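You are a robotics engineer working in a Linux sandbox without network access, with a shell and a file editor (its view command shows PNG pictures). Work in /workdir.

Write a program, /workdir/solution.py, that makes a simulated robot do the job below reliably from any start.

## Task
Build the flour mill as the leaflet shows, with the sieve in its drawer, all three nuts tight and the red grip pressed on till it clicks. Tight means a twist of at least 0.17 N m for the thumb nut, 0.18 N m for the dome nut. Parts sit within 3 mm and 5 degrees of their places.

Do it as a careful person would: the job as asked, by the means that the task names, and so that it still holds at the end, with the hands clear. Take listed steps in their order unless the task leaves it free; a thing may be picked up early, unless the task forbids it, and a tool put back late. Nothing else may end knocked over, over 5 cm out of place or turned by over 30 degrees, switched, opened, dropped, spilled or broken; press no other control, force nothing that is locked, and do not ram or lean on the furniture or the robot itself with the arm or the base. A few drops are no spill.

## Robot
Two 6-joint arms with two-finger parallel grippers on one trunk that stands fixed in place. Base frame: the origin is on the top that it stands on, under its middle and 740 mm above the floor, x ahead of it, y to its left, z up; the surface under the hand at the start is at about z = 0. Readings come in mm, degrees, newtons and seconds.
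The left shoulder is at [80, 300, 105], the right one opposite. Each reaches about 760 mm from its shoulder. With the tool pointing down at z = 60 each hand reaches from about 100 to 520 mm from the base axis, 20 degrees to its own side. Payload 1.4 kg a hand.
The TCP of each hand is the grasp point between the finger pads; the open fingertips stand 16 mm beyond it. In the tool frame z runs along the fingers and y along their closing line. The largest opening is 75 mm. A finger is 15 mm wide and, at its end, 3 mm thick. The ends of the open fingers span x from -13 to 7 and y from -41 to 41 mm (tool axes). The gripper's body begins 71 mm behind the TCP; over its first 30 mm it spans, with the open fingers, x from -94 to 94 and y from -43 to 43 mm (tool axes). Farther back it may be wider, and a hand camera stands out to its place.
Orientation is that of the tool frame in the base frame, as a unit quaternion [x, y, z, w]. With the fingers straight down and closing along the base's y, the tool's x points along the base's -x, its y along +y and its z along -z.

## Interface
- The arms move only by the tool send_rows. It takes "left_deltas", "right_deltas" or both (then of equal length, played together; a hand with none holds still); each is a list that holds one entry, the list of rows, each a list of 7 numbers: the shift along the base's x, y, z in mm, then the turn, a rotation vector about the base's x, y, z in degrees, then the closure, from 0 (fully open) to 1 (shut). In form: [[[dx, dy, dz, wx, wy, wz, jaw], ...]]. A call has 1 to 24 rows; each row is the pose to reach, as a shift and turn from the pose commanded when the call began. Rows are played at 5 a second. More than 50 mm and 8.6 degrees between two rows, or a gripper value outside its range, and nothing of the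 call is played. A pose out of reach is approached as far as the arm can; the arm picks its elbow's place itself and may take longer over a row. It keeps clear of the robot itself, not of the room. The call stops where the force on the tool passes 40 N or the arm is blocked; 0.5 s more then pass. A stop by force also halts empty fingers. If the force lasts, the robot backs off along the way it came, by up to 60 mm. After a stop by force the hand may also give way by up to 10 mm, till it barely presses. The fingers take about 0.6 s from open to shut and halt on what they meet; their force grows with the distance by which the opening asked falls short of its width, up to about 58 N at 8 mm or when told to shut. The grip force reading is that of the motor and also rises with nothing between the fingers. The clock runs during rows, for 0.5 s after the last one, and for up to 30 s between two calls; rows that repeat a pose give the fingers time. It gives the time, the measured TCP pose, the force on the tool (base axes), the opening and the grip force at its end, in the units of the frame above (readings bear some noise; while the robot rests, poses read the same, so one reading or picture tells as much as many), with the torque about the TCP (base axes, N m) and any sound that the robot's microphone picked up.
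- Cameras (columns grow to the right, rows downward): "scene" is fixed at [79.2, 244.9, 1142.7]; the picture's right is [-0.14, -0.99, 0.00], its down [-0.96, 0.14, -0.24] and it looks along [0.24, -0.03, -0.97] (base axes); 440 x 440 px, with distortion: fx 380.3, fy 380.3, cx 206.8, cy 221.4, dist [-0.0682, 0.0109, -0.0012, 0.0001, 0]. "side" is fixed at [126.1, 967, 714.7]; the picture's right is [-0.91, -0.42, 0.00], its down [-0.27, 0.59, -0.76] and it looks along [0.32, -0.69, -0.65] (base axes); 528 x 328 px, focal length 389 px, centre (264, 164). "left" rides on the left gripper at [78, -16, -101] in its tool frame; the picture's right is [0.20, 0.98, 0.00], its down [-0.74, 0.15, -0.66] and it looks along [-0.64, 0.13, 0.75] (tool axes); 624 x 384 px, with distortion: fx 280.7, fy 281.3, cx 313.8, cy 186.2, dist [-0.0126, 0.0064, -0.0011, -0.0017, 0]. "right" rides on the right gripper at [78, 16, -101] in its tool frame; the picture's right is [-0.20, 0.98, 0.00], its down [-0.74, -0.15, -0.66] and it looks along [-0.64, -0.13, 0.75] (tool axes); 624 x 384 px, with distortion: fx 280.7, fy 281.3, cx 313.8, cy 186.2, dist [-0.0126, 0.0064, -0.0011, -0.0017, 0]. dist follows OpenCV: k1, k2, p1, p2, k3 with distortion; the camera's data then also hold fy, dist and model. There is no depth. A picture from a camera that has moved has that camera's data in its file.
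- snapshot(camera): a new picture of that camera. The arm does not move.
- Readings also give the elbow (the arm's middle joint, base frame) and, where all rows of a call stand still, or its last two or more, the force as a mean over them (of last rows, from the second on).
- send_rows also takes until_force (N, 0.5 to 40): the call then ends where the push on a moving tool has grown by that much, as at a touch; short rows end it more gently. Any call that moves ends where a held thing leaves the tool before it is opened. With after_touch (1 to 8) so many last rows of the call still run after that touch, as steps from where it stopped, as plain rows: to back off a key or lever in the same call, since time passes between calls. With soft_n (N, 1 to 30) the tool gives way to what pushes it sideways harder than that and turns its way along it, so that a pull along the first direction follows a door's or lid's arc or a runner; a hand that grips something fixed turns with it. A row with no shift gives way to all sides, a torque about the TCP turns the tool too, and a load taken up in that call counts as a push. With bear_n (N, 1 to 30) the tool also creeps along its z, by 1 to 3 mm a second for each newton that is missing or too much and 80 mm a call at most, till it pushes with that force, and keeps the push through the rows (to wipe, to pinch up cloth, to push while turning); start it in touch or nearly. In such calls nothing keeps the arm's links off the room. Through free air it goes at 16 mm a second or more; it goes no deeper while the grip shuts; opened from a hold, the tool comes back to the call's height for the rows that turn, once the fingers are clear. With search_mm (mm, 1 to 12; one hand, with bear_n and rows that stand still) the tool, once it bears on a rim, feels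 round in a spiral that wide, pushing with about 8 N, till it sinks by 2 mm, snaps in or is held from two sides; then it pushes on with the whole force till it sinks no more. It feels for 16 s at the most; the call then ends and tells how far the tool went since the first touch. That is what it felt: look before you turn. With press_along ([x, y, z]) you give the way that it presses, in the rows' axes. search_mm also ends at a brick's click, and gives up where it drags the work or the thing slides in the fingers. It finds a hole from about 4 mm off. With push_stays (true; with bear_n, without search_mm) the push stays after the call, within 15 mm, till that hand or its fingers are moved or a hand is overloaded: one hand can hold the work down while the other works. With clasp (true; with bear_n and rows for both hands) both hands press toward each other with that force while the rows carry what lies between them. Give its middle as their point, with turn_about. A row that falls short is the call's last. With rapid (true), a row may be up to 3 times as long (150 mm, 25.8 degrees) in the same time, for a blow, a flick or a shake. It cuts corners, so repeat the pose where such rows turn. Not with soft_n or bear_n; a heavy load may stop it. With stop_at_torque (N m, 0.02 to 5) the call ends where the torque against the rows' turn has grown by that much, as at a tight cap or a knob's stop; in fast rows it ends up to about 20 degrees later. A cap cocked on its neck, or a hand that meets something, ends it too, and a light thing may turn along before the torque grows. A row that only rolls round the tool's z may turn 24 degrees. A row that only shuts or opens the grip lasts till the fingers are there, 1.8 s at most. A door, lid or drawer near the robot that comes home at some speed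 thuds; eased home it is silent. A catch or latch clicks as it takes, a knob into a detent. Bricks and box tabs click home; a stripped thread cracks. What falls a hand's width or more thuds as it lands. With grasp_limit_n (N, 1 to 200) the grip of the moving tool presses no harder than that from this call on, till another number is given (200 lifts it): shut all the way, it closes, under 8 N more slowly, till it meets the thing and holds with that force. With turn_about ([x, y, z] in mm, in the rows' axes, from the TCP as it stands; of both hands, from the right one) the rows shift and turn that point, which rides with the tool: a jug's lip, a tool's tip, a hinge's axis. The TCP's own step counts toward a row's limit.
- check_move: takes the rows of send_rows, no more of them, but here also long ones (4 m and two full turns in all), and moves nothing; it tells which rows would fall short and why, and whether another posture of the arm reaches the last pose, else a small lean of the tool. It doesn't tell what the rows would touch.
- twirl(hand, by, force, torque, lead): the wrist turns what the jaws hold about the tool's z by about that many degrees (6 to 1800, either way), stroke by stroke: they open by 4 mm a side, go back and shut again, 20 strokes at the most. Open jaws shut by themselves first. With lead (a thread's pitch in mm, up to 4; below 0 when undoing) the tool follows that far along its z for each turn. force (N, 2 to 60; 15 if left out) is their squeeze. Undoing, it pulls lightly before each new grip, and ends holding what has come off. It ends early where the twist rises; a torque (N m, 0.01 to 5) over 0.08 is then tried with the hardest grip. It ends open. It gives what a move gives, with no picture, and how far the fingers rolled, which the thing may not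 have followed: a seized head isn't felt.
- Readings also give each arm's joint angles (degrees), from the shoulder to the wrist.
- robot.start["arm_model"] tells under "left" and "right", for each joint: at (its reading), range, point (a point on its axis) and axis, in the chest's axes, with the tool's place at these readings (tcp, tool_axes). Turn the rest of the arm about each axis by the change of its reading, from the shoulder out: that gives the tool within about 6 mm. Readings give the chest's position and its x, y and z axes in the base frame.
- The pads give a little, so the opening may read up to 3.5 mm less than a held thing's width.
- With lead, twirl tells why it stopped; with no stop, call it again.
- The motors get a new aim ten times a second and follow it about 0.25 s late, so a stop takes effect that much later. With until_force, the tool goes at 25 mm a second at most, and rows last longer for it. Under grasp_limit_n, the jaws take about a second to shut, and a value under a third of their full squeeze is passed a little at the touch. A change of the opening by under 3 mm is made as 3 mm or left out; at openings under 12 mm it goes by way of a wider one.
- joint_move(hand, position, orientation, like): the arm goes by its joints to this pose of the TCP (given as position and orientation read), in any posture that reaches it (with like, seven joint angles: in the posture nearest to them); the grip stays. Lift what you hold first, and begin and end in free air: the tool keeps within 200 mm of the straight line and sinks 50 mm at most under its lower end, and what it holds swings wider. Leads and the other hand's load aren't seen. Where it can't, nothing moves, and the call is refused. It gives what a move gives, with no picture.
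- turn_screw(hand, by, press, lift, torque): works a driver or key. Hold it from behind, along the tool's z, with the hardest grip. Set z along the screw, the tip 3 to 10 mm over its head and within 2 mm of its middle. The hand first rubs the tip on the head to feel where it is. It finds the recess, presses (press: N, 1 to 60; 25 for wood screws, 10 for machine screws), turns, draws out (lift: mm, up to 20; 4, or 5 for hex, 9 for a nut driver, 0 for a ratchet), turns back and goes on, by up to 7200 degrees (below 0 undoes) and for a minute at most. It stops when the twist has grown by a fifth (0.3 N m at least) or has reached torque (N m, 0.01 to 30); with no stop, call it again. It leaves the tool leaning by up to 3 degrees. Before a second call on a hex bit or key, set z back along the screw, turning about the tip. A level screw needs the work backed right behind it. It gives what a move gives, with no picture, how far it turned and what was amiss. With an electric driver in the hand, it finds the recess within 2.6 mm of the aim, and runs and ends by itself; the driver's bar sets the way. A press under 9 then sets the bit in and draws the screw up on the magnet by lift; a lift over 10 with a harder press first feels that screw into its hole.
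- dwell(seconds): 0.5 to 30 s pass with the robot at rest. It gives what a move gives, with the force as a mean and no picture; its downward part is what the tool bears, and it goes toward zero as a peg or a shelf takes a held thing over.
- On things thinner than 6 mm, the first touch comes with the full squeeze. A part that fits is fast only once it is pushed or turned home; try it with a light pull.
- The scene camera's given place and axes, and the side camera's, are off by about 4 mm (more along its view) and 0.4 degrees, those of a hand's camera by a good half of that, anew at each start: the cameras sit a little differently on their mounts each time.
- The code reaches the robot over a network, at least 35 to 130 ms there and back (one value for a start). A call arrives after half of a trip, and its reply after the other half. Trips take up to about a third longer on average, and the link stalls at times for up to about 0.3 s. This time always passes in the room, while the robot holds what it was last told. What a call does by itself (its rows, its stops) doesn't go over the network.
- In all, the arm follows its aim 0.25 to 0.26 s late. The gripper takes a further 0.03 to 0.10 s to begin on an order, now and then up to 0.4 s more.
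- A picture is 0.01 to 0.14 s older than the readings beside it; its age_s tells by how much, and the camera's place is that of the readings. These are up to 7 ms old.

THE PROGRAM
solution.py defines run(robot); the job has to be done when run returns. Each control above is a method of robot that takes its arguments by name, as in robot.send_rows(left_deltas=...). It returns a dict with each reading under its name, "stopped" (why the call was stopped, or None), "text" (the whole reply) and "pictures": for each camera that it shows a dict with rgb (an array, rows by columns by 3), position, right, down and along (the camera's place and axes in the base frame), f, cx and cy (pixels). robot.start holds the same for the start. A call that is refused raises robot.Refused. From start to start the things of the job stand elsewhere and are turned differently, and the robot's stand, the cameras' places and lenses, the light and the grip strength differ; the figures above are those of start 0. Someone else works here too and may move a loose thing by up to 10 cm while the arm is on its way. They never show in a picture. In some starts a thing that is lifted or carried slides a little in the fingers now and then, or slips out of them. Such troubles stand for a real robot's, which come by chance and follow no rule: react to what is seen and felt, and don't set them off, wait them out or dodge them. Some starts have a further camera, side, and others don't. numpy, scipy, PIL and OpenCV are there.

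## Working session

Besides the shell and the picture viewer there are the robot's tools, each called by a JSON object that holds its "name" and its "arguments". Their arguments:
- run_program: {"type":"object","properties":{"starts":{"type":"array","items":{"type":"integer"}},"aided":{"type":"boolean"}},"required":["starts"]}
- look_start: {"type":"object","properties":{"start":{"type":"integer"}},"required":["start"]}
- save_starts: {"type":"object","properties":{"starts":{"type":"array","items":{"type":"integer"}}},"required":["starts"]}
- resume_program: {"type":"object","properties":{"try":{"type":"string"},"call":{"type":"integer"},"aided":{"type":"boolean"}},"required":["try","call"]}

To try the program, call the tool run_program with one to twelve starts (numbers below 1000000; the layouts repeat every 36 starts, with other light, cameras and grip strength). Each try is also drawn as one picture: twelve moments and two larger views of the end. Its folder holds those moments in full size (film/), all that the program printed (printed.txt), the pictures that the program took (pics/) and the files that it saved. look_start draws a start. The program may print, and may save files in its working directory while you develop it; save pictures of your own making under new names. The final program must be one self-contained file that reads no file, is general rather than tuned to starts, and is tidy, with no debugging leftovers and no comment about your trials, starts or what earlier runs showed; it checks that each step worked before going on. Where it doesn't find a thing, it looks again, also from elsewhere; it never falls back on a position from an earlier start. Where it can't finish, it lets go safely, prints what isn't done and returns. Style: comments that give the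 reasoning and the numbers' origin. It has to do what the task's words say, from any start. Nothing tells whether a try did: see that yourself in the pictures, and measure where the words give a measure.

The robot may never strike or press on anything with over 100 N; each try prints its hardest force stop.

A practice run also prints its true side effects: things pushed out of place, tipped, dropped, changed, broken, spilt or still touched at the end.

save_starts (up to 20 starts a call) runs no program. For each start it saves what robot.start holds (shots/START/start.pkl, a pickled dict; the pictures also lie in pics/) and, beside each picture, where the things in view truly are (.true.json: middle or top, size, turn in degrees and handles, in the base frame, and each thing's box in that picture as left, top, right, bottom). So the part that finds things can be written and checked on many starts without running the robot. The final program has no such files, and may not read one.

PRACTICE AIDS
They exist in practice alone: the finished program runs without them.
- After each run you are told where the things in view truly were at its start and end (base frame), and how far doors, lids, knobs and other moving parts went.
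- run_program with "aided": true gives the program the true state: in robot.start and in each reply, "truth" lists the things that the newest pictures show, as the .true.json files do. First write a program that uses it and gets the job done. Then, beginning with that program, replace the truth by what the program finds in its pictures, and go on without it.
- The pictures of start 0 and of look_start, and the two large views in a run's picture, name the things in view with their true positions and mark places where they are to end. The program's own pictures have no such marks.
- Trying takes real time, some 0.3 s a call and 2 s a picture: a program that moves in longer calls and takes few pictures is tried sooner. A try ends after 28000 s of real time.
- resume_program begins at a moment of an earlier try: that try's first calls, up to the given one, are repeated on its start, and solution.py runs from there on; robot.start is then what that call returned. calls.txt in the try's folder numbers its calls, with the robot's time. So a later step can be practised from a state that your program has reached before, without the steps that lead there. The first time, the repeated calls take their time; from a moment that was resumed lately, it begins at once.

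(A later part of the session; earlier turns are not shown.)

```bash
cd /workdir && cat src/p40_vision.py src/p50_arm.py
```

```text
# ----------------------------------------------------------------------------
# Seeing. A thing is measured by fitting the edges of its model to a picture.
# ----------------------------------------------------------------------------

# Each material's tone (see Picture) less that of the table, and its spread, from pictures of the kit.
TONES = {
    "black": ((-1.05, -0.18, -0.33), (0.35, 0.11, 0.12)),
    "brass": ((-0.25, 0.28, 0.72), (0.42, 0.15, 0.24)),
    "brown": ((-0.48, 0.38, 0.12), (0.35, 0.07, 0.10)),
    "copper": ((-0.50, 0.86, 0.39), (0.30, 0.11, 0.14)),
    "cream": ((0.18, -0.17, -0.24), (0.26, 0.055, 0.07)),
    "glint": ((0.20, -0.12, -0.20), (0.60, 0.10, 0.14)),
    "green": ((-0.68, -0.70, -0.07), (0.33, 0.18, 0.12)),
    "grey": ((-0.60, -0.13, -0.23), (0.28, 0.10, 0.12)),
    "mesh": ((0.04, -0.26, -0.37), (0.22, 0.06, 0.07)),
    "paper": ((0.25, -0.20, -0.22), (0.25, 0.06, 0.08)),
    "red": ((-0.62, 1.15, -0.17), (0.33, 0.24, 0.15)),
    "white": ((0.25, -0.24, -0.32), (0.40, 0.07, 0.07)),
    "wood": ((-0.17, 0.16, 0.11), (0.25, 0.05, 0.07)),
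}
TONE_MIX = np.array([(0.25, 0.5, 0.25), (2.0, -2.0, 0), (0, 1.5, -1.5)], np.float32).T


def sample(image, pixels):
    """The image's values at a two-dimensional array of pixels."""
    return cv2.remap(image, pixels.astype(np.float32), None, cv2.INTER_LINEAR, borderMode=cv2.BORDER_REPLICATE)


def edge_grain(tone, faint):
    """At each pixel the edge direction's double angle, as a vector of length 0 (flat) to 1 (sharp)."""
    gx, gy = cv2.Sobel(tone, -1, 1, 0) / 8, cv2.Sobel(tone, -1, 0, 1) / 8
    xx, yy, xy = (np.einsum("ijk,ijk->ij", a, b) for a, b in ((gx, gx), (gy, gy), (gx, gy)))
    return np.dstack([xx - yy, 2 * xy]) / (xx + yy + faint ** 2)[..., None]


class Picture:
    """One picture with its lens; `reported` is the camera's pose as the robot gives it."""

    def __init__(self, data):
        self.rgb = np.ascontiguousarray(data["rgb"], np.uint8)
        axes = np.c_[data["right"], data["down"], data["along"]]
        self.reported = pose(data["position"], Rotation.from_matrix(axes).as_matrix())
        self.focal = np.array([data["f"], data.get("fy", data["f"])], float)
        self.centre = np.array([data["cx"], data["cy"]], float)
        self.dist = np.array(data.get("dist", np.zeros(5)), float)
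        self.size = np.array(self.rgb.shape[1::-1])
        # Log colour turns shading into an offset. Brightness comes first; the two colour
        # differences are stretched because they mark a part's outline better than shadows do.
        self.light = cv2.GaussianBlur(self.rgb.astype(np.float32), (0, 0), 0.6) + 20
        self.tone = np.log(self.light) @ TONE_MIX
        self.table = np.zeros(3, np.float32)
        self.maps = {}

    def project(self, points):
        """Pixels of points given in the camera's frame."""
        depth = np.maximum(points[..., 2], 1e-3)
        x, y = np.clip(points[..., 0] / depth, -2, 2), np.clip(points[..., 1] / depth, -2, 2)
        k1, k2, p1, p2, k3 = self.dist.tolist()
        r2 = x * x + y * y
        g = 1 + r2 * (k1 + r2 * (k2 + r2 * k3))
        u = x * g + 2 * p1 * x * y + p2 * (r2 + 2 * x * x)
        v = y * g + p1 * (r2 + 2 * y * y) + 2 * p2 * x * y
        return np.stack([u, v], -1) * self.focal + self.centre

    def rays(self, pixels):
        """Directions, in the camera's frame, in which these pixels look."""
        K = np.array([[self.focal[0], 0, self.centre[0]], [0, self.focal[1], self.centre[1]], [0, 0, 1]])
        flat = cv2.undistortPoints(np.asarray(pixels, float).reshape(-1, 1, 2), K, self.dist)[:, 0]
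        return unit(np.c_[flat, np.ones(len(flat))])

    def inside(self, pixels, margin=1):
        return ((pixels >= margin) & (pixels <= self.size - 1 - margin)).all(-1)

    def grain(self, blur):
        if ("grain", blur) not in self.maps:
            if "tensor" not in self.maps:
                self.maps["tensor"] = edge_grain(self.tone, 0.04)  # the table's wood has slopes up to 0.03
            # Blurring spreads a thin edge out; the factor restores its height.
            self.maps["grain", blur] = cv2.GaussianBlur(self.maps["tensor"], (0, 0), blur) * math.hypot(1, blur / 1.3)
        return self.maps["grain", blur]

    def sharpness(self):
        self.grain(1.0)
        return norm(self.maps["tensor"], axis=2)

    def likeness(self, colour, blur):
        """At each pixel, from 0 to 1, how much it looks like this material."""
        if (colour, blur) not in self.maps:
            if blur:
                self.maps[colour, blur] = cv2.GaussianBlur(self.likeness(colour, 0), (0, 0), blur)
            elif colour == "mirror":  # it has no colour of its own, but it glitters
                self.maps[colour, 0] = self.sharpness() * self.likeness("glint", 0)
            else:
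                mean, spread = np.array(TONES[colour], np.float32)
                far = np.square((self.tone - self.table - mean) / spread).sum(2)
                self.maps[colour, 0] = 1 / (1 + np.square(far / 6))
        return self.maps[colour, blur]

    def nearest_edges(self, pixels, normals, reach):
        """How far along each normal the best edge lies, and how clear it is (0 to 1)."""
        steps = np.arange(-reach - 1, reach + 1.01, 0.5)
        line = pixels[:, None] + normals[:, None] * steps[:, None]
        along = (normals @ [[0, 1], [-1, 0]])[:, None]
        # The logarithm would shift a blurred edge toward its dark side, so here it is made linear.
        light = sum(sample(self.light, line + along * k) for k in (-1, 0, 1))
        tone = light / light.mean(1, keepdims=True) @ TONE_MIX
        slope, steps = norm(tone[:, 4:] - tone[:, :-4], axis=2) / 2, steps[2:-2]
        peak = np.zeros(slope.shape, bool)
        peak[:, 1:-1] = (slope[:, 1:-1] >= slope[:, 2:]) & (slope[:, 1:-1] > slope[:, :-2])
        liking = np.minimum(slope, 0.25) * np.exp(-0.5 * (steps / (0.6 * reach)) ** 2)
        i, j = np.arange(len(pixels)), (peak * liking).argmax(1).clip(1, len(steps) - 2)
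        a, b, c = slope[i, j - 1], slope[i, j], slope[i, j + 1]
        offset = steps[j] + 0.25 * (a - c) / np.minimum(a - 2 * b + c, -1e-6)
        return offset * peak[i, j], peak[i, j] * b * b / (b * b + 0.06 ** 2)


class Sight:
    """How solids at a pose should show in a picture: points on their edges, on their faces and
    just outside them, all in the solids' own frame. `others` are (solids, pose) that may hide them."""

    def __init__(self, picture, eye, solids, T, others):
        self.picture, self.view = picture, inverse(eye) @ T
        self.eye = inverse(self.view)[:3, 3]
        self.bodies = [(solids, np.eye(4))] + [(s, inverse(T) @ other) for s, other in others]
        drawn = [s for s in solids if s.drawn]
        self.pixel = norm(self.eye - drawn[0].middle) / picture.focal[0]  # mm a pixel
        edges = [s.edges(self.eye, min(6.0, 2.5 * self.pixel)) for s in drawn]
        points, tangents = (np.vstack(e) for e in zip(*edges))
        keep = (carry(self.view, points)[:, 2] > 20) & picture.inside(self.pixels(points), 3)
        if keep.any():
            keep[keep] = self.unhidden(points[keep])
        self.points, pixels = points[keep], self.pixels(points[keep])
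        self.normals = unit(self.pixels(self.points + 0.1 * tangents[keep]) - pixels) @ [[0, 1], [-1, 0]]
        self.faces = None

    def unhidden(self, points):
        """Points that are in the open, and not so near a hiding thing's rim as to be mixed up with it."""
        rays = points - self.eye
        far = norm(rays, axis=1)
        free = cast(self.bodies, self.eye, unit(rays))[0] > far - 1.0
        for aside in np.vstack([self.view[:2, :3], -self.view[:2, :3]]) * 2.0 * self.pixel:
            free[free] = cast(self.bodies[1:], self.eye, unit(rays[free] + aside))[0] > far[free] - 6.0
        return free

    def contrasts(self):
        """1 for edge points with different materials on their two sides, less for creases in one."""
        pixels = self.pixels(self.points)
        sides = [cast(self.bodies, self.eye, self.picture.rays(pixels + k * self.normals) @ self.view[:3, :3])[2]
                 for k in (-1.5, 1.5)]
        return np.where((sides[0] == sides[1]) & (sides[0] != ""), 0.3, 1.0)

    def pixels(self, points, nudge=None):
        return self.picture.project(carry(self.view if nudge is None else nudged(self.view, nudge), points))

    def slopes(self, points):
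        """How the points' pixels move as the solids are nudged: points by 2 by 6."""
        moves = np.zeros((7, len(points), 3))
        moves[1:4], moves[4:] = np.eye(3)[:, None], np.cross(np.radians(np.eye(3))[:, None], points)
        pixels = self.pixels(points + moves / 100)
        return np.moveaxis(pixels[1:] - pixels[0], 0, 2) * 100

    def paint(self):
        """For each material, points that should show it and points close by that should not."""
        if self.faces is None:
            pixels = self.pixels(self.points)
            step = max(1.0, math.sqrt(np.prod(np.ptp(pixels, axis=0) + 1)) / 18)
            u, v = (np.arange(a - 3 * step, b + 3 * step, step) for a, b in zip(pixels.min(0), pixels.max(0)))
            grid = np.stack(np.meshgrid(u, v), -1).reshape(-1, 2)
            rays = self.picture.rays(grid) @ self.view[:3, :3]
            depth, owner, colour = cast(self.bodies, self.eye, rays)
            own, seen = owner == 0, self.picture.inside(grid)
            self.faces = []
            for name in sorted(set(colour[own & seen]) & set(TONES)):
                on = own & seen & (colour == name)
                near = cv2.dilate(on.reshape(len(v), -1).astype(np.uint8), np.ones((5, 5))).ravel() > 0
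                off = near & seen & (colour != name) & (depth > np.median(depth[on]) - 40)
                points = self.eye + rays * np.where(on, depth, np.median(depth[on]))[:, None]
                self.faces.append((name, points[on], points[off], on.sum() / (own & seen).sum()))
        return self.faces

    def scores(self, place, blur):
        """Edge and colour agreement of many trial poses; place(points) gives their pixels in each."""
        some = slice(None, None, len(self.points) // 120 + 1)
        nx, ny = self.normals[some].T
        grain = sample(self.picture.grain(blur), place(self.points[some]))
        edge = (grain * np.c_[nx * nx - ny * ny, 2 * nx * ny]).sum(2).mean(1)
        fill = np.zeros(len(edge))
        for name, on, off, share in self.paint():
            likeness = self.picture.likeness(name, blur)
            fill += share * sample(likeness, place(on[::len(on) // 50 + 1])).mean(1)
            if len(off) > 5:
                fill -= share * sample(likeness, place(off[::len(off) // 40 + 1])).mean(1)
        return edge, fill

    def modes(self, cov):
        """The covariance as nudges of one sigma each, sorted by how many pixels they move the outline."""
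        values, vectors = np.linalg.eigh(cov)
        root = vectors * np.sqrt(np.maximum(values, 1e-12))
        moves = self.slopes(self.points[::len(self.points) // 30 + 1]).reshape(-1, 6) @ root
        _, sizes, mix = np.linalg.svd(moves / math.sqrt(len(moves) / 2), full_matrices=False)
        return root @ mix.T, sizes

    def search(self, cov, random):
        """The nudge, within some three sigma, that agrees best with the picture: trials are strewn
        widely on a blurred picture, then ever closer round the best ones on sharper ones."""
        modes, sizes = self.modes(cov)
        if sizes[0] < 0.8:
            return np.zeros(6)
        blur = 4.0 if sizes[0] > 16 else 2.0 if sizes[0] > 4 else 1.0
        count = int(np.clip(12 * np.prod(np.maximum(1, sizes / blur)), 200, 4000))
        trials = random.normal(size=(count, 6)) * 1.4 * (sizes > 0.3)
        trials[0] = 0
        for spread in (2.0 * blur, 1.2 * blur, 0.6 * blur, 0.6, None):
            edge, fill = self.scores(lambda p: self.pixels(p) + np.moveaxis(self.slopes(p) @ modes @ trials.T, 2, 0),
                                     blur)
            best = trials[np.argsort(0.006 * np.square(trials).sum(1) - edge - fill)[:12]]
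            if spread is None:
                return modes @ best[0]
            blur = max(1.0, blur / 2)
            width = np.minimum(0.7, spread / np.maximum(sizes, 1e-6)) * (sizes > 0.3)
            trials = np.vstack([best, np.repeat(best, 20, axis=0) + random.normal(size=(240, 6)) * width])


Fit = collections.namedtuple("Fit", "nudge weight pull edge fill count surprise score good")


def fit(picture, eye, solids, T, others, cov, random):
    """Measure solids that should be at pose T, give or take a nudge of covariance cov.
    Returns None if they can't be in view."""
    sight = Sight(picture, eye, solids, T, others)
    if len(sight.points) < 12:
        return None
    nudge = sight.search(cov, random)
    if nudge.any():
        sight = Sight(picture, eye, solids, nudged(T, nudge), others)
        if len(sight.points) < 12:
            return None
    first = nudge
    slopes = (sight.slopes(sight.points) * sight.normals[..., None]).sum(1)
    for reach in (3.0, 2.5, 2.0, 2.0):
        offset, clear = picture.nearest_edges(sight.pixels(sight.points, nudge - first), sight.normals, reach)
        # Edges are found to 0.4 pixels, but neighbours err together, so each counts as for 0.7.
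        weights = clear / (1 + np.square(offset / (0.3 * reach))) / 0.7 ** 2
        weight = slopes.T @ (slopes * weights[:, None])
        pull = slopes.T @ (weights * offset) + weight @ nudge
        nudge = cov @ np.linalg.solve(np.eye(6) + weight @ cov, pull)
    fill = sight.scores(lambda p: sight.pixels(p, nudge - first)[None], 1.0)[1][0]
    share = sum(face[3] for face in sight.paint())
    edge = np.average(clear * np.exp(-0.5 * np.square(offset / 0.8)), weights=sight.contrasts())
    # However many edge points there are, the model's own errors leave a quarter of a pixel. And as its
    # size may be 0.3 mm off, the size of its image tells the distance only roughly.
    middle = sight.points.mean(0)
    centre, far = adjoint(pose(middle)), np.r_[middle - sight.eye, 0, 0, 0]
    far *= 0.3 / norm(sight.points - middle, axis=1).mean()
    floor = centre @ (np.diag(np.square([0.25 * sight.pixel] * 3 + [0.1] * 3)) + np.outer(far, far)) @ centre.T
    damping = np.linalg.inv(np.eye(6) + weight @ floor)
    fill = fill / share if share > 0.3 else None
    surprise = nudge @ np.linalg.solve(cov + 1e-4 * np.eye(6), nudge)
    # In the hand's shadow a pale part takes on the table's colour, so many clear edges count alone.
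    sure = edge > 0.57 and len(sight.points) > 70
    least = 0.32 if solids[0].colour == "mirror" else 0.42  # a mirror's outline is faint in places
    good = bool(surprise < 36 and (sure or edge > least and (fill is None or fill > 0.12)))
    return Fit(nudge, damping @ weight, damping @ pull, edge, fill, len(sight.points), surprise,
               edge + 0.3 * (fill or 0), good)
# ----------------------------------------------------------------------------
# Moving an arm. Poses here are true poses as far as the belief knows them;
# they are turned into the robot's own terms only when rows are sent.
# ----------------------------------------------------------------------------


class Trouble(Exception):
    """A step did not work; it may be tried again."""


class Lost(Trouble):
    """A thing is not where it was believed to be."""

    def __init__(self, thing, how="is not where it was"):
        super().__init__(f"the {thing.kind} {how}")
        self.thing = thing


STIFFNESS = np.radians([80, 80, 80, 10, 10, 10])  # N m a degree, from pressing on the table
SLACK = np.array([0.6, 0.6, 0.6, 0.17, 0.17, 0.17])  # what the arm's error model leaves unexplained


def lookout(azimuth, roll):
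    """Joint readings with the hand 225 mm up and drawn in, from where its camera overlooks the table."""
    return np.array([azimuth, -8, 88, 85, 0, roll], float)


PARKED = {"left": lookout(70, -100), "right": lookout(-60, 100)}


def read_pose(reply, side):
    return pose(reply[side + "_position"], Rotation.from_quat(reply[side + "_orientation"]).as_matrix())


class Arm:
    def __init__(self, world, side):
        self.world, self.side, belief = world, side, world.belief
        start = world.robot.start
        self.origin = pose(ARM_BASE[side])
        self.aim = self.read = read_pose(start, side)  # commanded and measured pose, in the robot's terms
        self.base = Frame(belief, None, self.origin, [5, 5, 5, 1, 1, 0.3])
        self.joints = Joints(belief, self.base)
        self.joints.set(solve_joints(inverse(self.origin) @ self.read))
        self.tool = Frame(belief, self.joints, np.eye(4), SLACK)
        self.mount = inverse(self.read) @ Picture(start["pictures"][side]).reported
        self.eye = Frame(belief, self.tool, self.mount, [1.4, 1.4, 3.2, 0.2, 0.2, 0.2])
        self.opening = self.width = float(start[side + "_gripper_width"])  # asked and measured
        self.force, self.torque = np.zeros(3), np.zeros(3)
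        self.held, self.clasp = None, 0.0  # the thing in the fingers and their width on it

    @property
    def pose(self):
        return self.tool.pose

    def note(self, read):
        """Take in a new reading. The farther the arm went, the less the old slack tells of the new."""
        q = solve_joints(inverse(self.origin) @ read)
        if q is None:
            return
        way = norm(q - self.joints.read)
        self.read = read
        self.joints.set(q)
        if way > 0.1:
            keep, cov, rows = math.exp(-way / 20), self.world.belief.cov, self.tool.rows
            cov[rows, :] *= keep
            cov[:, rows] *= keep
            self.tool.local = nudged(np.eye(4), keep * difference(self.tool.local, np.eye(4)))
            self.tool.loosen(SLACK * math.sqrt(1 - keep * keep))
            self.joints.loosen([0.004 * math.sqrt(way)] * 6 + [0] * 6)

    def joints_for(self, T):
        """The joint readings at which the tool truly stands at T; None where it can't."""
        q = solve_joints(inverse(self.base.pose) @ T @ inverse(self.tool.local))
        return None if q is None else 2 * q - self.joints.truly(q - self.joints.errors[:6]) - self.joints.errors[:6]

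    def load(self):
        return [(body_of(t.kind), inverse(self.pose) @ t.pose) for t in self.world.things if t.rides_on(self.tool)]

    def keeps_level(self):
        return len(self.load()) > 1

    def radial(self, place):
        return bearing(place - self.origin[:3, 3])

    def command(self, q):
        return self.origin @ linkage(q)[0]

    def rows(self, aims, openings):
        return [[*(T[:3, 3] - self.aim[:3, 3]).tolist(), *turn_vector(T[:3, :3] @ self.aim[:3, :3].T).tolist(),
                 float(np.clip(1 - opening / FULL_OPENING, 0, 1))] for T, opening in zip(aims, openings)]

    def send(self, aims, openings=None, **options):
        """Play rows; returns why they stopped early, if they did."""
        openings = openings or [self.opening] * len(aims)
        for i in range(0, len(aims), 24):
            part = slice(i, i + 24)
            reply = self.world.call("send_rows", **{self.side + "_deltas": [self.rows(aims[part], openings[part])]},
                                    **options)
            stopped = reply["stopped"] or next((key for key in reply if "out of reach" in key), None)
            self.aim, self.opening = aims[part][-1], openings[part][-1]
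            if stopped:
                self.aim = self.read  # a stop sets the robot's command to where the tool is
            if self.held and self.opening == 0 and self.width < self.clasp - max(1.0, self.clasp / 3):
                thing, self.held = self.held, None
                thing.hand_to(None)
                raise Lost(thing, "has slipped out of the fingers")
            if stopped:
                return stopped
        return None

    def grip(self, opening, **options):
        self.send([self.aim], [opening], **options)
        return self.width

    def release(self, play):
        """Open by so much a side. An aim that lies below what the load rests on is first taken back,
        or the hand would sink by as much."""
        self.held = None
        self.glide(lifted(self.aim, max(0.0, self.read[2, 3] - self.aim[2, 3] - 1)), 5)
        self.grip(opened(self.width, play))

    def follow(self, corners, step=30.0, turn=6.0):
        """Go through these joint readings, straight between them in joint space."""
        q, aims = solve_joints(inverse(self.origin) @ self.aim), []
        for goal in corners:
            probe = [self.command(q + (goal - q) * t) for t in np.linspace(0, 1, 9)]
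            moves = np.array([difference(b, a) for a, b in zip(probe, probe[1:])])
            n = int(8.3 * max(norm(moves[:, :3], axis=1).max() / step, norm(moves[:, 3:], axis=1).max() / turn)) + 1
            aims += [self.command(q + (goal - q) * k / n) for k in range(1, n + 1)]
            q = goal
        # Half a step at each end, so that the soft arm neither jerks nor swings on.
        if len(aims) > 1:
            aims = [between(self.aim, aims[0], 0.4), *aims[:-1], between(aims[-2], aims[-1], 0.7), aims[-1]]
        return self.send(aims + aims[-1:])

    def go(self, goal):
        """To these joint readings, round whatever is in the way."""
        if joint_room(goal) < 0.3:
            raise Trouble("out of reach")
        pace = (30, 6) if self.held else (45, 8)
        stopped = self.follow(Space(self).route(goal, self.world.random), *pace)
        if stopped:
            raise Trouble(f"the {self.side} arm was stopped on its way: {stopped}")

    def travel(self, T):
        self.go(self.joints_for(T))

    def park(self):
        if norm(self.joints.read - PARKED[self.side]) > 8:
            self.go(PARKED[self.side])

    def aim_for(self, T):
        q = self.joints_for(T)
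        if joint_room(q) < 0.3:
            raise Trouble("out of reach")
        return self.command(q)

    def line_to(self, aim, step, start=None):
        start = self.aim if start is None else start
        move = difference(aim, start)
        n = int(max(norm(move[:3]) / step, norm(move[3:]) / 4.0)) + 1
        return [between(start, aim, k / n) for k in range(1, n + 1)]

    def move(self, T, step=15.0, **options):
        """Straight to the true pose T."""
        return self.glide(self.aim_for(T), step, **options)

    def withdraw(self, height):
        """Up from where the fingers are; at the end of the arm's reach also back along them."""
        back = -unit(self.pose[:3, 2] * (1, 1, 0))
        for share, slope in itertools.product((1.0, 0.6, 0.3), (0.0, 0.4, 1.0)):
            T = shifted(self.pose, (UP + back * slope) * height * share)
            if joint_room(self.joints_for(T)) > 0.5:
                return self.move(T)
        return None

    def push(self, T, step=15.0, **options):
        """Move the command by as much as the tool is short of T, keeping the lag that friction gives."""
        want = self.aim_for(T)
        aim = pose(self.aim[:3, 3] + want[:3, 3] - self.read[:3, 3],
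                   want[:3, :3] @ self.read[:3, :3].T @ self.aim[:3, :3])
        return self.glide(aim, step, **options)

    def pressing(self, aim, point, force):
        """The aim moved so far on that a point of the tool, if it is stopped, bears with just this force.
        Aiming along the force instead would push sideways too, as the wrist gives more than the arm."""
        q = solve_joints(inverse(self.origin) @ aim)
        if q is None:
            raise Trouble("out of reach")
        tool, points, axes = linkage(q)
        torques = np.cross(axes, carry(tool, point) - points) @ force / 1000
        return self.command(np.clip(q + torques / STIFFNESS, JOINT_LOW, JOINT_HIGH))

    def glide(self, aim, step, **options):
        aims = self.line_to(aim, step)
        return self.send(aims + aims[-1:], **options)


def between(T0, T1, t):
    return nudged(T0, difference(T1, T0) * t)
```

```bash
cd /workdir && cat src/p55_clear.py src/p60_world.py src/p64_survey.py
```

```text
# ----------------------------------------------------------------------------
# Keeping clear of things.
# ----------------------------------------------------------------------------


class Body:
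    """Solids with points on their edges, for measuring the gap to another body."""

    def __init__(self, solids, gap=6.0):
        self.solids = [s for s in solids if s.reach > 0 and s.colour]
        self.points = skin(self.solids, gap)
        self.middle = (self.points.min(0) + self.points.max(0)) / 2
        self.reach = norm(self.points - self.middle, axis=1).max()

    def distance(self, points, enough):
        """The least distance of the points from this body, or `enough` if it is more."""
        points = points[np.square(points - self.middle).sum(1) < (self.reach + enough) ** 2]
        for solid in self.solids if len(points) else ():
            near = points[np.square(points - solid.middle).sum(1) < (solid.reach + max(enough, 0)) ** 2]
            if len(near):
                enough = min(enough, solid.distance(near).min())
        return enough

    def gap(self, T, other, other_T, enough):
        D = inverse(T) @ other_T
        if norm(carry(D, other.middle) - self.middle) > self.reach + other.reach + enough:
            return enough
        enough = self.distance(carry(D, other.points), enough)
        return other.distance(carry(inverse(D), self.points), enough)


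@functools.lru_cache(maxsize=None)
def body_of(kind):
    return Body(SHAPES[kind])


@functools.lru_cache(maxsize=None)
def fingers_body(opening):
    return Body([Hull(c, "hand") for side in (-1, 1) for c in finger_corners(side, opening)], 8.0)


# The rails, the motor on the roll axis and the camera on its boom, as the other hand's camera shows them.
PALM = Body([box(-94, 10, -45, 45, -100, -62, "hand"), tube(32, 0, -170, -100, "hand", (-44, 0)),
             box(0, 75, -30, 30, -135, -108, "hand"), box(68, 100, -35, 35, -135, -95, "hand")], 12.0)
LINK_RADIUS = 42.0


def link_points(base, q, first=1):
    """Points along the middles of an arm's links."""
    points = carry(base, linkage(q)[1][first:5])
    return np.vstack([a + np.outer(np.linspace(0, 1, int(norm(b - a) / 25) + 2), b - a)
                      for a, b in zip(points, points[1:])])


class Space:
    """What one arm has to keep clear of, as things stand now; if `alone`, with the other arm parked."""

    def __init__(self, arm, without=(), more=(), alone=False):
        world = arm.world
        self.arm, self.base = arm, arm.base.pose
        self.bodies = [(body_of(t.kind), t.pose) for t in world.things
                       if t.known and t not in without and not any(map(t.rides_on, [arm.tool, *without]))]
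        other = world.other(arm)
        q = other.joints.truly(PARKED[other.side] if alone else other.joints.read)
        T = other.base.pose @ linkage(q)[0]
        self.bodies += [*world.obstacles, *world.clutter, *more, (PALM, T), (fingers_body(round(other.width)), T)]
        self.links = link_points(other.base.pose, q, 0)
        self.middles = np.array([carry(T, body.middle) for body, T in self.bodies])
        self.reaches = np.array([body.reach for body, _ in self.bodies])

    def gap_of(self, body, T, enough):
        near = norm(self.middles - carry(T, body.middle), axis=1) < self.reaches + body.reach + enough
        for i in np.flatnonzero(near):
            enough = body.gap(T, *self.bodies[i], enough)
        return enough

    def gap(self, q, opening, load=(), enough=15.0, tips=True):
        """The least gap at these joint readings. `load` lists (body, pose in the tool's frame).
        Without `tips` the fingers and the load may be at the table."""
        q = self.arm.joints.truly(q)
        T = self.base @ linkage(q)[0]
        links = link_points(self.base, q)
        for body, at in [(PALM, T), (fingers_body(round(opening)), T)] + [(b, T @ G) for b, G in load]:
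            if tips or body is PALM:
                enough = min(enough, carry(at, body.points)[:, 2].min())
            # The palm is allowed 4 mm less, as the big joints' errors act on it by a long lever.
            enough = self.gap_of(body, at, enough + 4) - 4 if body is PALM else self.gap_of(body, at, enough)
        own = np.vstack([self.base[:3, 3] - np.outer((0, 35, 70), UP), links[:9]])
        hand = carry(T, PALM.points[::5])
        enough = min(enough, cdist(hand, np.vstack([own, self.links])).min() - LINK_RADIUS - 10,
                     cdist(links, self.links).min() - 2 * LINK_RADIUS - 10)
        near = cdist(self.middles, links).min(1) < self.reaches + LINK_RADIUS + enough
        for i in np.flatnonzero(near):
            body, at = self.bodies[i]
            enough = body.distance(carry(inverse(at), links), enough + LINK_RADIUS) - LINK_RADIUS
        return enough

    def free_between(self, q0, q1, margin, opening, load):
        """Is the straight way in joint space clear? The wider a gap, the longer the next stride."""
        speed = np.abs(q1 - q0) @ np.radians([560, 560, 420, 260, 210, 150])  # bounds any point's way
        t = 0.0
        while t < 1:
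            gap = self.gap(q0 + t * (q1 - q0), opening, load, 60.0)
            if gap < margin:
                return False
            t += max(10.0, 1.5 * (gap - margin)) / max(speed, 1.0)
        return True

    def route(self, goal, random):
        """Joint readings to go through to the goal: straight if it is near, else over the top."""
        arm = self.arm
        opening, load, start = arm.width, arm.load(), arm.joints.read
        gaps = [self.gap(q, opening, load, 16.0) for q in (start, goal)]
        if gaps[1] < 0:
            raise Trouble("no room for the hand")

        def raised(q, height, inward=0.0):
            T = self.base @ linkage(q)[0]
            out = heading(arm.radial(T[:3, 3]))
            T = shifted(T, UP * height - out * inward)
            for lean in (0, 8, 16, 24, 32, 44)[:3 if arm.keeps_level() else 6]:  # leaning out reaches higher
                high = arm.joints_for(turned(T, np.cross(out, UP) * lean, T[:3, 3]))
                if joint_room(high) > 2:
                    return high
            return None

        @functools.lru_cache(maxsize=None)
        def free(a, b, margin):
            for end, gap in zip((start, goal), gaps):
                if tuple(end) in (a, b):  # a leg can't be any clearer than its ends
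                    margin = min(margin, gap - 2)
            return self.free_between(np.array(a), np.array(b), margin, opening, load)

        ends = [(self.base @ linkage(q)[0])[:3, 3] for q in (start, goal)]
        ways = [[raised(q, max(0, level - end[2]), inward) for q, end in zip((start, goal), ends)]
                for inward in (0, 60) for level in (130, 170, 210, 250, 290, 320)]
        if norm(ends[1] - ends[0]) < 120 or min(end[2] for end in ends) > 100:
            ways.insert(0, [])
        for margin in (14.0, 8.0, 4.0, 1.5):
            for t in random.uniform(0.2, 0.8, 50):
                ways.append([raised(start, random.uniform(10, 200), random.uniform(-40, 100)),
                             raised(start + t * (goal - start), random.uniform(40, 260), random.uniform(-40, 160)),
                             raised(goal, random.uniform(10, 200), random.uniform(-40, 100))])
            for way in ways:
                way = [start] + [q for q in way if q is not None] + [goal]
                legs = [(tuple(a), tuple(b)) for a, b in zip(way, way[1:])]
                if all(free(*leg, margin) for leg in legs[:1] + legs[:0:-1]):
                    return way[1:]
        raise Trouble("no clear way")
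# ----------------------------------------------------------------------------
# The world as the program knows it, and how pictures improve that.
# ----------------------------------------------------------------------------

KIT = ["leaflet", "leaflet", "case", "drawer", "sieve", "rack", "shaft", "pillar", "pillar", "cone", "ring",
       "hopper", "bridge", "thumb nut", "thumb nut", "bush", "spacer", "crank", "dome nut", "grip"]
TALL = ("shaft", "pillar")

# The robot's own fixed parts, as the scene camera shows them: the mast, and the arms' feet and plates.
STAND = [tube(56, 0, 0, 70, "robot"), tube(36, 0, 70, 700, "robot"),
         *(tube(42, 0, 0, 105, "robot", (60, y)) for y in (-300, 300)),
         *(box(24, 98, y - 103, y + 103, 0, 8, "robot") for y in (-300, 300))]
# The hands keep out of the space behind the left arm, where a counter stands, and off the back wall.
ROOM = [box(-300, -20, 380, 900, 0, 400, "room"), box(695, 750, -800, 800, 0, 600, "room")]


def pose_spread(shifts, turns, about):
    """Nudges of one sigma each, as columns, with the turns taken about a point."""
    return adjoint(pose(about)) @ np.diag([*shifts, *turns])


def lying(kind, shift, turn):
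    """The spread of a thing that lies flat on the table."""
    return np.array([shift, shift, 0.05, 0.05, 0.05, 0 if kind in ROUND else turn])


class World:
    def __init__(self, robot):
        self.robot, self.belief = robot, Belief()
        self.random = np.random.default_rng(0)
        self.things = [Thing(self.belief, kind) for kind in KIT]
        racked = [self.the("shaft"), *self.all("pillar")]
        for thing, (_, y) in zip(racked, RACKED):
            thing.put(self.the("rack"), pose((0, y, RACK_FLOOR)), [0.8, 0.8, 0.5, 1, 1, 0])
        self.obstacles = [(Body([solid], 14.0), np.eye(4)) for solid in STAND[:2] + STAND[4:] + ROOM]
        self.arms = {side: Arm(self, side) for side in ARM_BASE}
        self.builder, self.helper = self.arms["left"], self.arms["right"]
        self.overhead = Frame(self.belief, None, Picture(robot.start["pictures"]["scene"]).reported,
                              [4, 4, 8, 0.5, 0.5, 0.5])
        self.tones, self.seen, self.heard = {}, {}, ""
        self.clutter, self.field = [], None  # strange things, and the part of the table that the kit lay on

    def all(self, kind):
        return [thing for thing in self.things if thing.kind == kind]

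    def the(self, kind):
        return self.all(kind)[0]

    def other(self, arm):
        return next(a for a in self.arms.values() if a is not arm)

    def holder(self, thing):
        return next((arm for arm in self.arms.values() if arm.held is thing), None)

    def call(self, name, **arguments):
        try:
            reply = getattr(self.robot, name)(**arguments)
        except self.robot.Refused as refusal:
            raise Trouble(f"{name} was refused: {refusal}") from None
        self.heard += str(reply.get("heard") or "")
        for side, arm in self.arms.items():
            if side + "_position" in reply:
                arm.note(read_pose(reply, side))
                arm.width = float(reply[side + "_gripper_width"])
                arm.force = np.array(reply.get(side + "_mean force", reply[side + "_wrist_force"]), float)
                arm.torque = np.array(reply[side + "_ft_torque"], float)
        return reply

    def hiders(self, but=None):
        """All that may stand between a camera and a thing."""
        bodies = [(t.solids, t.pose) for t in self.things if t.known and t is not but]
        return bodies + [(hand_solids(round(arm.width, 1)), arm.pose) for arm in self.arms.values()]

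    def balance(self, picture, camera, eye):
        """Cameras differ in brightness and colour cast, so colours are judged against the table's."""
        pixels = np.stack(np.meshgrid(*(np.arange(4, n, 12) for n in picture.size)), -1).reshape(-1, 2)
        rays = picture.rays(pixels) @ eye[:3, :3].T
        x, y, _ = (eye[:3, 3] - rays * (eye[2, 3] / np.minimum(rays[:, 2:], -1e-6))).T
        bare = (x > 0) & (x < 500) & (np.abs(y) < 500)
        bare[bare] = cast(self.hiders(), eye[:3, 3], rays[bare])[1] < 0
        if bare.sum() > 60 or camera not in self.tones and bare.any():
            self.tones[camera] = np.median(picture.tone[pixels[bare, 1], pixels[bare, 0]], axis=0)
        picture.table = self.tones.get(camera, np.median(picture.tone, axis=(0, 1)))

    def snapshot(self, arm=None):
        """A picture from an arm's camera, or else from the scene camera."""
        camera = arm.side if arm else "scene"
        picture = Picture(self.call("snapshot", camera=camera)["pictures"][camera])
        if arm:
            arm.note(picture.reported @ inverse(arm.mount))  # given to more digits than the reading
        self.balance(picture, camera, (arm.eye if arm else self.overhead).pose)
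        return picture

    def set_mount(self, arm, picture):
        """The fingers are at a known place in the tool's frame: they show how the camera sits."""
        link = self.belief.link(arm.tool, arm.eye)
        found = fit(picture, arm.eye.pose, hand_solids(round(arm.width, 1)), arm.pose, [],
                    link @ self.belief.cov @ link.T, self.random)
        if found and found.edge > 0.4:
            self.belief.learn(link, found.weight, found.pull)

    def doubt(self, thing):
        """The covariance of what may have happened to a thing unseen: a slide between the fingers,
        a nudge on the table, or a part not being quite down."""
        if self.holder(thing):
            slide = adjoint(inverse(thing.local)) @ pose_spread((3, 0.3, 3), (0.5, 5, 0.5), (0, 0, FINGER_TIP - 4))
            return slide @ slide.T + np.diag(np.square([0, 0, 10 if thing.kind in TALL else 2, 0, 0, 0]))
        return np.diag(np.square([0.5, 0.5, 4, 2, 2, 0] if thing.parent else lying(thing.kind, 6, 5)))

    def measure(self, picture, eye, thing, wary=False):
        """Fit one thing to a picture and learn from it. True if it was seen, False if it is not
        where it should be, None if it is out of view. When wary, a wider search is made as well."""
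        link = self.belief.link(thing, eye)
        cov = link @ self.belief.cov @ link.T
        scene = picture, eye.pose, thing.solids, thing.pose, self.hiders(thing)
        found = fit(*scene, cov, self.random)
        if found is None or found.count < 20:
            return None
        if wary:
            doubt = self.doubt(thing)
            wide = fit(*scene, cov + doubt, self.random)
            if wide and wide.good and wide.count > 0.5 * found.count and wide.score > found.score + 0.06:
                self.belief.cov[thing.rows, thing.rows] += doubt
                found = wide
        self.log_fit(picture, eye, thing, found, wary and found is wide)
        if found.good:
            self.belief.learn(link, found.weight, found.pull)
        return found.good

    def log_fit(self, *details):
        pass

    def look(self, arm, *wanted, extra=2):
        """Take a picture with a hand's camera and measure the wanted things, after the `extra` others
        that show largest, which steady the estimate. Tells whether all the wanted ones were seen."""
        picture = self.snapshot(arm)
        eye = inverse(arm.eye.pose)
        sizes = {}
        for thing in self.things:
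            body = body_of(thing.kind)
            middle = carry(eye @ thing.pose, body.middle)
            if thing in wanted or thing.known and 0 < middle[2] < 420 and picture.inside(picture.project(middle)):
                sizes[thing] = body.reach / norm(middle) * (1.0 if thing.solids[0].colour in TONES else 0.2)
        order = sorted(sizes, key=sizes.get, reverse=True)
        spare = [thing for thing in order if thing not in wanted][extra:]
        self.seen = {thing: self.measure(picture, arm.eye, thing, thing in wanted[:1])
                     for thing in order if thing not in spare}
        return all(self.seen[thing] for thing in wanted)
# ----------------------------------------------------------------------------
# Looking over the table.
# ----------------------------------------------------------------------------

# Azimuth and roll of the lookouts. Between them they see each place from two sides or more.
LOOKOUTS = {"right": ((65, 0), (55, -70), (0, 20), (-60, 100)),
            "left": ((-65, 0), (-45, 100), (-10, 0), (50, 0), (70, -100))}


def look_round(world, arm, lookouts):
    """Views from those of the lookouts that the arm can get to."""
    views = []
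    for azimuth, roll in lookouts:
        with contextlib.suppress(Trouble):
            arm.go(lookout(azimuth, roll))
            views.append(View(world, arm))
    return views


def tour(world, turn=0):
    """Views from all lookouts, or from others that lie so many degrees aside, and from above."""
    views = []
    for side, lookouts in LOOKOUTS.items():
        arm = world.arms[side]
        views += look_round(world, arm, [(azimuth + turn, roll * (1 - abs(turn) / 40) - 2 * turn)
                                         for azimuth, roll in lookouts])
        arm.park()
    return views + [View(world)]


def rise(arm):
    """From the start pose straight up to above everything, leaning out just as far as that needs."""
    x, y, _ = arm.read[:3, 3]
    arm.follow([solve_joints(inverse(arm.origin) @ pose((x, y, z), ry(-lean) @ FINGERS_DOWN))
                for z, lean in ((135, 2), (170, 9), (205, 16), (232, 22))] + [lookout(0, 0)])


def make_out(world, views):
    """Find all things in pictures whose cameras may be degrees off. The scene camera is off least, so
    the large things that it shows come first and set the other cameras right."""
    things = [thing for thing in world.things if thing.kind not in TALL]
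    if not any(thing.known for thing in things):
        locate(world, views[-1:], [thing for thing in things if thing.kind in LANDMARKS])
    learn_from(world, views, world.things)
    locate(world, views, things)
    learn_from(world, views, world.things)


def survey(world):
    for side, arm in world.arms.items():
        world.set_mount(arm, Picture(world.robot.start["pictures"][side]))
        rise(arm)
    views = []
    for turn in (0, 20, -20):
        views += tour(world, turn)
        make_out(world, views)
        if all(thing.known for thing in world.things):
            break
    missing = [thing.kind for thing in world.things if not thing.known and thing.kind != "leaflet"]
    if missing:
        raise Trouble("not found: " + ", ".join(missing))
    find_clutter(world, views)
    kit = [carry(t.pose, body_of(t.kind).points)[:, :2] for t in world.things if t.kind != "leaflet"]
    world.field = ConvexHull(np.vstack(kit)).equations


def search(world, thing):
    """Look for a lost thing on the table: first round where it was, then everywhere."""
    last = thing.place
    arm = min(world.arms.values(), key=lambda a: norm(a.origin[:2, 3] - last[:2]))
    nearest = min(world.arms.values(), key=lambda a: norm(a.pose[:2, 3] - last[:2]))
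    show(world, thing, False)
    views = [View(world, nearest)]
    world.other(arm).park()
    azimuth = float(np.clip(arm.radial(last), -75, 75))
    for turn in (None, 0, 20):
        if turn is None:
            views += look_round(world, arm, [(azimuth - 15, 55), (azimuth + 15, -55)]) + [View(world)]
        else:
            views = views + tour(world, turn)
        learn_from(world, views[-10:], world.things)
        locate(world, views, [thing])
        if thing.known:
            learn_from(world, views, [thing])
            world.note("found", thing.kind, thing.place, "moved", round(norm(thing.place[:2] - last[:2])))
            return True
    return False
```

```bash
cd /workdir && cat src/p70_handle.py src/p75_fetch.py
```

```text
# ----------------------------------------------------------------------------
# Taking hold of things and carrying them.
# ----------------------------------------------------------------------------

# A hold: where the fingertips go in the thing's frame, which way the fingers lean, the width between
# them, and the least, best and greatest lean. The arm reaches the top of the mill only with the hand
# leaning outward, and a part keeps the lean it was picked with; the camera would meet the table
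# beyond some 40 degrees.
Hold = collections.namedtuple("Hold", "point yaws width leans")
HOLDS = {
    # The case is turned by its green seat, with a rod passing between the fingers.
    "case": [Hold((0, 0, 75.0), (-24, -12, 0, 12, 24, 156, 168, 180, 192, 204), 69.4, (20, 20, 20))],
    # The inner finger goes into the sieve and clamps its wall to the drawer's front.
    "drawer": [Hold((0, -65.5, 34), (0, 180), 13.0, (-10, 5, 35))],
    "sieve": [Hold((x, 0, 8), (90, -90), 2.0, (0, 15, 45)) for x in (-42.5, 42.5)]
    + [Hold((0, y, 8), (0, 180), 2.0, (0, 15, 45)) for y in (-51.5, 51.5)],
    "shaft": [Hold((0, 0, 66), (0,), 11.4, (15, 25, 55))],
    "cone": [Hold((0, 0, 1.8), (0,), 35.4, (10, 35, 45))],
    "ring": [Hold((0, 0, 19), (0,), 60.0, (10, 45, 50))],
    "hopper": [Hold((0, y, 36), (0,), 3.5, (10, 30, 45)) for y in (-42.3, 42.3)],
    "pillar": [Hold((0, 0, 57), (0,), 17.0, (10, 30, 45))],
    "bridge": [Hold((0, 0, 1.8), (0, 180), 30.0, (10, 35, 40))],
    "thumb nut": [Hold((0, 0, 2.2), (0,), 24.0, (10, 30, 40))],
    "bush": [Hold((0, 0, 9), (0,), 28.0, (10, 30, 40))],
    "spacer": [Hold((0, 0, 1.8), (0,), 26.0, (10, 30, 40))],
    "crank": [Hold((0, 0, 1.8), (0, 180, -25, 25, 155, 205), 24.0, (10, 35, 40)),
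              Hold((CRANK_PIN_X, 0, 12.0), range(0, 360, 30), 8.0, (10, 30, 45))],
    "dome nut": [Hold((0, 0, 2.5), (0,), 25.0, (10, 35, 40))],
    "grip": [Hold((0, 0, 20), (0,), 31.6, (10, 35, 45))],
}
Grasp = collections.namedtuple("Grasp", "pose width cost")  # the tool's pose in the thing's frame


def leaning(point, yaw, lean):
    """The tool's pose with the fingers leaning toward `yaw` and their lowest corner at the point's
    height, set back so that the point's plumb line runs well inside their faces."""
    axes = rz(yaw) @ ry(-lean) @ FINGERS_DOWN
    back = float(np.clip(FINGER_FRONT - lean / 8, 2.8, FINGER_FRONT))
    return pose(np.array(point, float) - heading(yaw) * back - axes @ (FINGER_FRONT, 0, FINGER_TIP), axes)


def grasps(kind):
    return [Grasp(leaning(hold.point, yaw, lean), hold.width, abs(lean - hold.leans[1]) / 10)
            for hold in HOLDS[kind] for yaw in hold.yaws for lean in range(hold.leans[0], hold.leans[2] + 1, 5)]


def spins(kind):
    """The turns about its axis that leave a thing looking the same."""
    return range(0, 360, 15) if kind in ROUND else (0, 180) if kind in ("bridge", "sieve") else (0,)


def spun(angle):
    return upright(0, 0, 0, angle)


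def lifted(T, height):
    return shifted(T, UP * height)


def opened(width, play):
    return min(FULL_OPENING, width + 2 * play)


def joint_cost(arm, poses):
    """0 for poses that the arm takes with ease, more near the ends of its joints, infinite beyond."""
    qs = [arm.joints_for(T) for T in poses]
    room = min(joint_room(q) for q in qs)
    if room < 3:
        return math.inf, qs
    return max(0, 12 - room) / 4 + (abs(qs[0][5]) + abs(qs[0][4])) / 90, qs


def gap_cost(gap):
    return math.inf if gap < 2.5 else max(0.0, 12 - gap) ** 2 / 20


def cheapest(choices, extra):
    """Of (cost, choice) pairs the one that is cheapest with extra(choice) added, which is slow to find."""
    best = (math.inf, None)
    for cost, choice in sorted(choices, key=lambda item: item[0]):
        if cost >= best[0]:
            break
        cost += extra(choice)
        if cost < best[0]:
            best = (cost, choice)
    return best


PICK_HEIGHTS = (0, 15, 35, 60)


def plan_pick(space, kind, T, grasp):
    """The cost of taking a thing at T with this grasp, and the spin at which that is."""
    choices = []
    for spin in (spins(kind) if kind in ROUND else (0,)):
        cost, qs = joint_cost(space.arm, [lifted(T @ spun(spin) @ grasp.pose, h) for h in PICK_HEIGHTS])
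        choices.append((cost, (spin, qs)))
    opening = opened(grasp.width, 8)
    cost, choice = cheapest(choices, lambda c: gap_cost(min(space.gap(q, opening, tips=False) for q in c[1])))
    return cost, choice and choice[0]


def settle(arm, goal, point, sideways, up=1.0, tries=6):
    """Bring a point of the tool to where it is at the goal pose. The joints stick and then slip by
    about a millimetre, so this takes a few pushes."""
    for attempt in range(tries):
        miss = carry(goal, point) - carry(arm.pose, point)
        askew = norm(difference(goal, arm.pose)[3:])
        landed = attempt > 1 and -2 < miss[2] < 0  # the fingertips may be on the table already
        if norm(miss[:2]) < sideways and (abs(miss[2]) < up or landed) and askew < 1.5:
            return True
        # Small turns are left alone: correcting them would set more joints slipping.
        arm.push(goal if askew > 1.0 else shifted(arm.pose, miss * (1.0 if attempt < 3 else 0.7)))
    return False


def reach_for(arm, thing, grasp, spin, heights):
    """Bring the open fingers down round a thing, measuring it again from each of the heights."""
    def goal(height=0.0):
        return lifted(thing.pose @ spun(spin) @ grasp.pose, height)

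    world = arm.world
    arm.grip(opened(grasp.width, 8))
    arm.travel(goal(heights[0]))
    if not world.look(arm, thing):
        arm.move(goal(heights[0] - 12))
        # A thing that the search has found at the same place again is there, though it shows badly.
        if not world.look(arm, thing) and not thing.misses(thing.pose):
            raise Lost(thing)
    for height in heights[1:]:
        if arm.move(goal(height), step=10, until_force=14):
            raise Trouble(f"the fingers met something over the {thing.kind}")
        world.look(arm, thing, extra=1)
    settle(arm, goal(), (FINGER_FRONT, 0, FINGER_TIP), 1.2, 0.7)


def shut_on(arm, thing, grasp, spin=0):
    width = arm.grip(0)
    if abs(width - grasp.width + 1) > min(4, grasp.width * 0.6 + 1) or width < grasp.width / 2:
        arm.grip(opened(grasp.width, 8))
        raise Lost(thing, "is not between the fingers")
    thing.local = thing.local @ spun(spin)
    thing.hand_to(arm.tool)
    arm.held, arm.clasp = thing, width


def take_hold(arm, thing, grasp, spin):
    arm.world.other(arm).park()
    reach_for(arm, thing, grasp, spin, (PICK_HEIGHTS[-1], 22, 3))
    shut_on(arm, thing, grasp, spin)
    centre_in_fingers(arm, thing, grasp)
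    arm.world.look(arm, thing, extra=0)


def pick(arm, thing, grasp, spin):
    """Take a thing up from where it stands, and see how it then hangs in the fingers."""
    take_hold(arm, thing, grasp, spin)
    arm.move(lifted(arm.pose, 30), step=10)
    for _ in range(3):
        thing.loosen([0.3, 0.3, 0.3, 1.0, 1.0, 0.5])
        arm.world.look(arm, thing, extra=0)
        if thing.place[2] > 25:
            return
        arm.withdraw(36 - thing.place[2])


def centre_in_fingers(arm, thing, grasp):
    """Shutting moves the thing to the middle between the fingers and squares it to their faces."""
    belief = thing.belief
    to_thing = adjoint(inverse(thing.local))
    free = to_thing @ np.diag([0.3, 4.0, 0.3, 3.0, 0.5, 3.0])
    belief.cov[thing.rows, thing.rows] += free @ free.T
    link = adjoint(thing.local) @ belief.link(thing, arm.tool)
    miss = difference(inverse(thing.local @ grasp.pose), np.eye(4))
    weight = np.diag(np.array([0, 1 / 0.3, 0, 1 / 0.6, 0, 0 if thing.kind in ROUND else 1 / 0.8]) ** 2)
    if thing.kind in ROUND:  # only its axis is squared, which leans in the tool's frame
        about = np.r_[0, 0, 0, np.cross(thing.local[:3, 2], (0, 1, 0))]
        weight[3, 3] = 0
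        weight += np.outer(about, about) / 0.6 ** 2
    belief.learn(link, weight, weight @ miss)


def put_down(arm, thing, T):
    """Stand the held thing on the table at T."""
    world = arm.world

    def goal(height):
        return lifted(T @ inverse(thing.local), height)

    arm.travel(goal(30))
    world.look(arm, thing)
    arm.move(goal(4), step=8)
    arm.push(goal(0), step=3)
    arm.glide(lifted(arm.aim, -5), 3)
    place, yaw = thing.place, yaw_of(thing.pose)
    arm.release(7)
    thing.put(None, upright(*place[:2], 0, yaw), lying(thing.kind, 2, 3))
    arm.withdraw(45)
    if not world.look(arm, thing):
        raise Lost(thing, "does not stand where it was put")
# ----------------------------------------------------------------------------
# Getting a part into a hand, by way of a free spot if need be.
# ----------------------------------------------------------------------------


def best_pick(space, kind, T, choices):
    """Of (cost, grasp, ...) choices the cheapest for taking a thing at T: its cost, spin and the choice."""
    found = {}

    def extra(n):
        cost, found[n] = plan_pick(space, kind, T, choices[n][1])
        return cost

    cost, n = cheapest([(choice[0], n) for n, choice in enumerate(choices)], extra)
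    return (cost, None, None) if n is None else (cost, found[n], choices[n])


def reach_cost(arm, kind, T, grasp):
    """What the joints alone say of a grasp on a thing at T, with a round thing facing the arm."""
    if kind in ROUND:
        T = pose(T[:3, 3], rz(arm.radial(T[:3, 3])))
    return joint_cost(arm, [T @ grasp.pose, lifted(T @ grasp.pose, PICK_HEIGHTS[-1])])[0]


def free_spots(world, thing, reserved):
    """(cost, pose), best first, for places where the thing would stand well clear of all else. They
    lie where the kit lay, so they are on the table for sure."""
    body, spots = body_of(thing.kind), []
    space = Space(world.builder, [thing], reserved, alone=True)
    for x, y in itertools.product(range(130, 510, 20), range(-400, 620, 20)):
        far = [norm((x, y) - arm.origin[:2, 3]) for arm in (world.builder, world.helper)]
        if min(far) < 185 or far[0] > 570:
            continue
        for yaw in (0,) if thing.kind in ROUND else range(0, 360, 30):
            T = upright(x, y, 0, yaw) @ pose(-body.middle * (1, 1, 0))
            if (carry(T, body.points[::5])[:, :2] @ world.field[:, :2].T + world.field[:, 2]).max() < 5:
                gap = space.gap_of(body, T, 45.0)
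                if gap < -body.reach / 3:
                    break
                if gap > 12:
                    spots.append(((45 - gap) / 8 + abs(far[0] - 330) / 100, T))
    return sorted(spots, key=lambda spot: spot[0])


def best_spot(world, thing, carriers, wanted, reserved):
    """Where to put a thing, and by which of the (cost, arm, grasp, ...) carriers, so that the building
    arm can then take it by one of the wanted grasps. Failing that, any spot is a step on the way."""
    kind, builder, choices = thing.kind, world.builder, []
    spaces = {arm: Space(arm, [thing], alone=True) for arm in world.arms.values()}
    for cost, T in free_spots(world, thing, reserved):
        carrying = sorted((c[0] + reach_cost(c[1], kind, T, c[2]), n) for n, c in enumerate(carriers))
        if carrying[0][0] < math.inf:
            taking = min([40] + [g.cost + reach_cost(builder, kind, T, g) for g in wanted])
            choices += [(cost + more + taking, cost, T, carriers[n]) for more, n in carrying[:2]]
        if sum(choice[0] < 30 for choice in choices) > 60:
            break
    best = (math.inf, None, None)
    for _, cost, T, carrier in sorted(choices, key=lambda choice: choice[0])[:24]:
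        putting, spin = plan_pick(spaces[carrier[1]], kind, T, carrier[2])
        cost += carrier[0] + putting
        if cost < best[0]:
            cost += min(40, best_pick(spaces[builder], kind, T, [(g.cost, g) for g in wanted])[0])
            best = (cost, T @ spun(spin), carrier) if cost < best[0] else best
    if best[1] is None:
        raise Trouble(f"no free spot for the {kind}")
    world.note("spot", kind, best[2][1].side, best[1][:2, 3], round(yaw_of(best[1])), round(best[0], 1))
    return best[1:]


def relay(world, thing, wanted, reserved=()):
    """Move a thing to a free spot, with either arm."""
    carriers = []
    for arm in world.arms.values():
        space, choices = Space(arm, [thing], alone=True), [(g.cost / 2, g) for g in grasps(thing.kind)]
        for _ in range(4):
            cost, spin, choice = best_pick(space, thing.kind, thing.pose, choices)
            if choice:
                carriers.append((cost + 2 * (arm is not world.builder), arm, choice[1], spin))
                # The next ones should differ, so that they serve at other spots.
                choices = [c for c in choices if norm(difference(c[1].pose, choice[1].pose)) > 12]
    if not carriers:
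        raise Trouble(f"neither hand gets at the {thing.kind}")
    T, (_, arm, grasp, spin) = best_spot(world, thing, carriers, wanted, reserved)
    pick(arm, thing, grasp, spin)
    put_down(arm, thing, T)


def grasp_of(arm):
    """The grasp that an arm truly has on what it holds."""
    return Grasp(inverse(arm.held.local), arm.clasp, 0)


def set_aside(arm):
    thing = arm.held
    put_down(arm, thing, best_spot(arm.world, thing, [(0, arm, grasp_of(arm))], [], ())[0])


def ways_to_take(world, thing, plan):
    """The cheapest way to take a thing by a grasp that also serves at its goal, as (cost, arm, spin,
    grasp), and the grasps that would serve the building arm. plan(space, grasp) tells that cost."""
    ways, wanted = [], []
    for arm in (world.builder, world.helper):
        space = Space(arm, [thing], alone=True)
        choices = [(g.cost + plan(space, g), g) for g in grasps(thing.kind)]
        cost, spin, choice = best_pick(space, thing.kind, thing.pose, choices)
        ways.append((cost + 2 * (arm is not world.builder), arm, spin, choice and choice[1]))
        if arm is world.builder:
            wanted = [g._replace(cost=cost) for cost, g in sorted(choices, key=lambda c: c[0])[:8] if cost < math.inf]
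    return min(ways, key=lambda way: way[0]), wanted


def fetch(world, thing, plan, reserved=()):
    """Get a thing into a hand, by a grasp that also serves at its goal. Returns that arm."""
    arm = world.holder(thing)
    if arm and plan(Space(arm, [thing]), grasp_of(arm)) < math.inf:
        return arm
    if arm:
        set_aside(arm)
    for relays in range(3):
        (cost, arm, spin, grasp), wanted = ways_to_take(world, thing, plan)
        world.note("way", thing.kind, round(cost, 1), arm.side, grasp and round(180 - lean_of(grasp.pose)), [round(g.cost, 1) for g in wanted[:1]])
        # A grasp that is very cramped where the thing lies is worse than moving the thing once.
        if cost < (wanted[0].cost + 12 if wanted and not relays else math.inf):
            pick(arm, thing, grasp, spin)
            return arm
        if not wanted:
            break
        relay(world, thing, wanted, reserved)
    raise Trouble(f"no grasp takes the {thing.kind} to its place")
```

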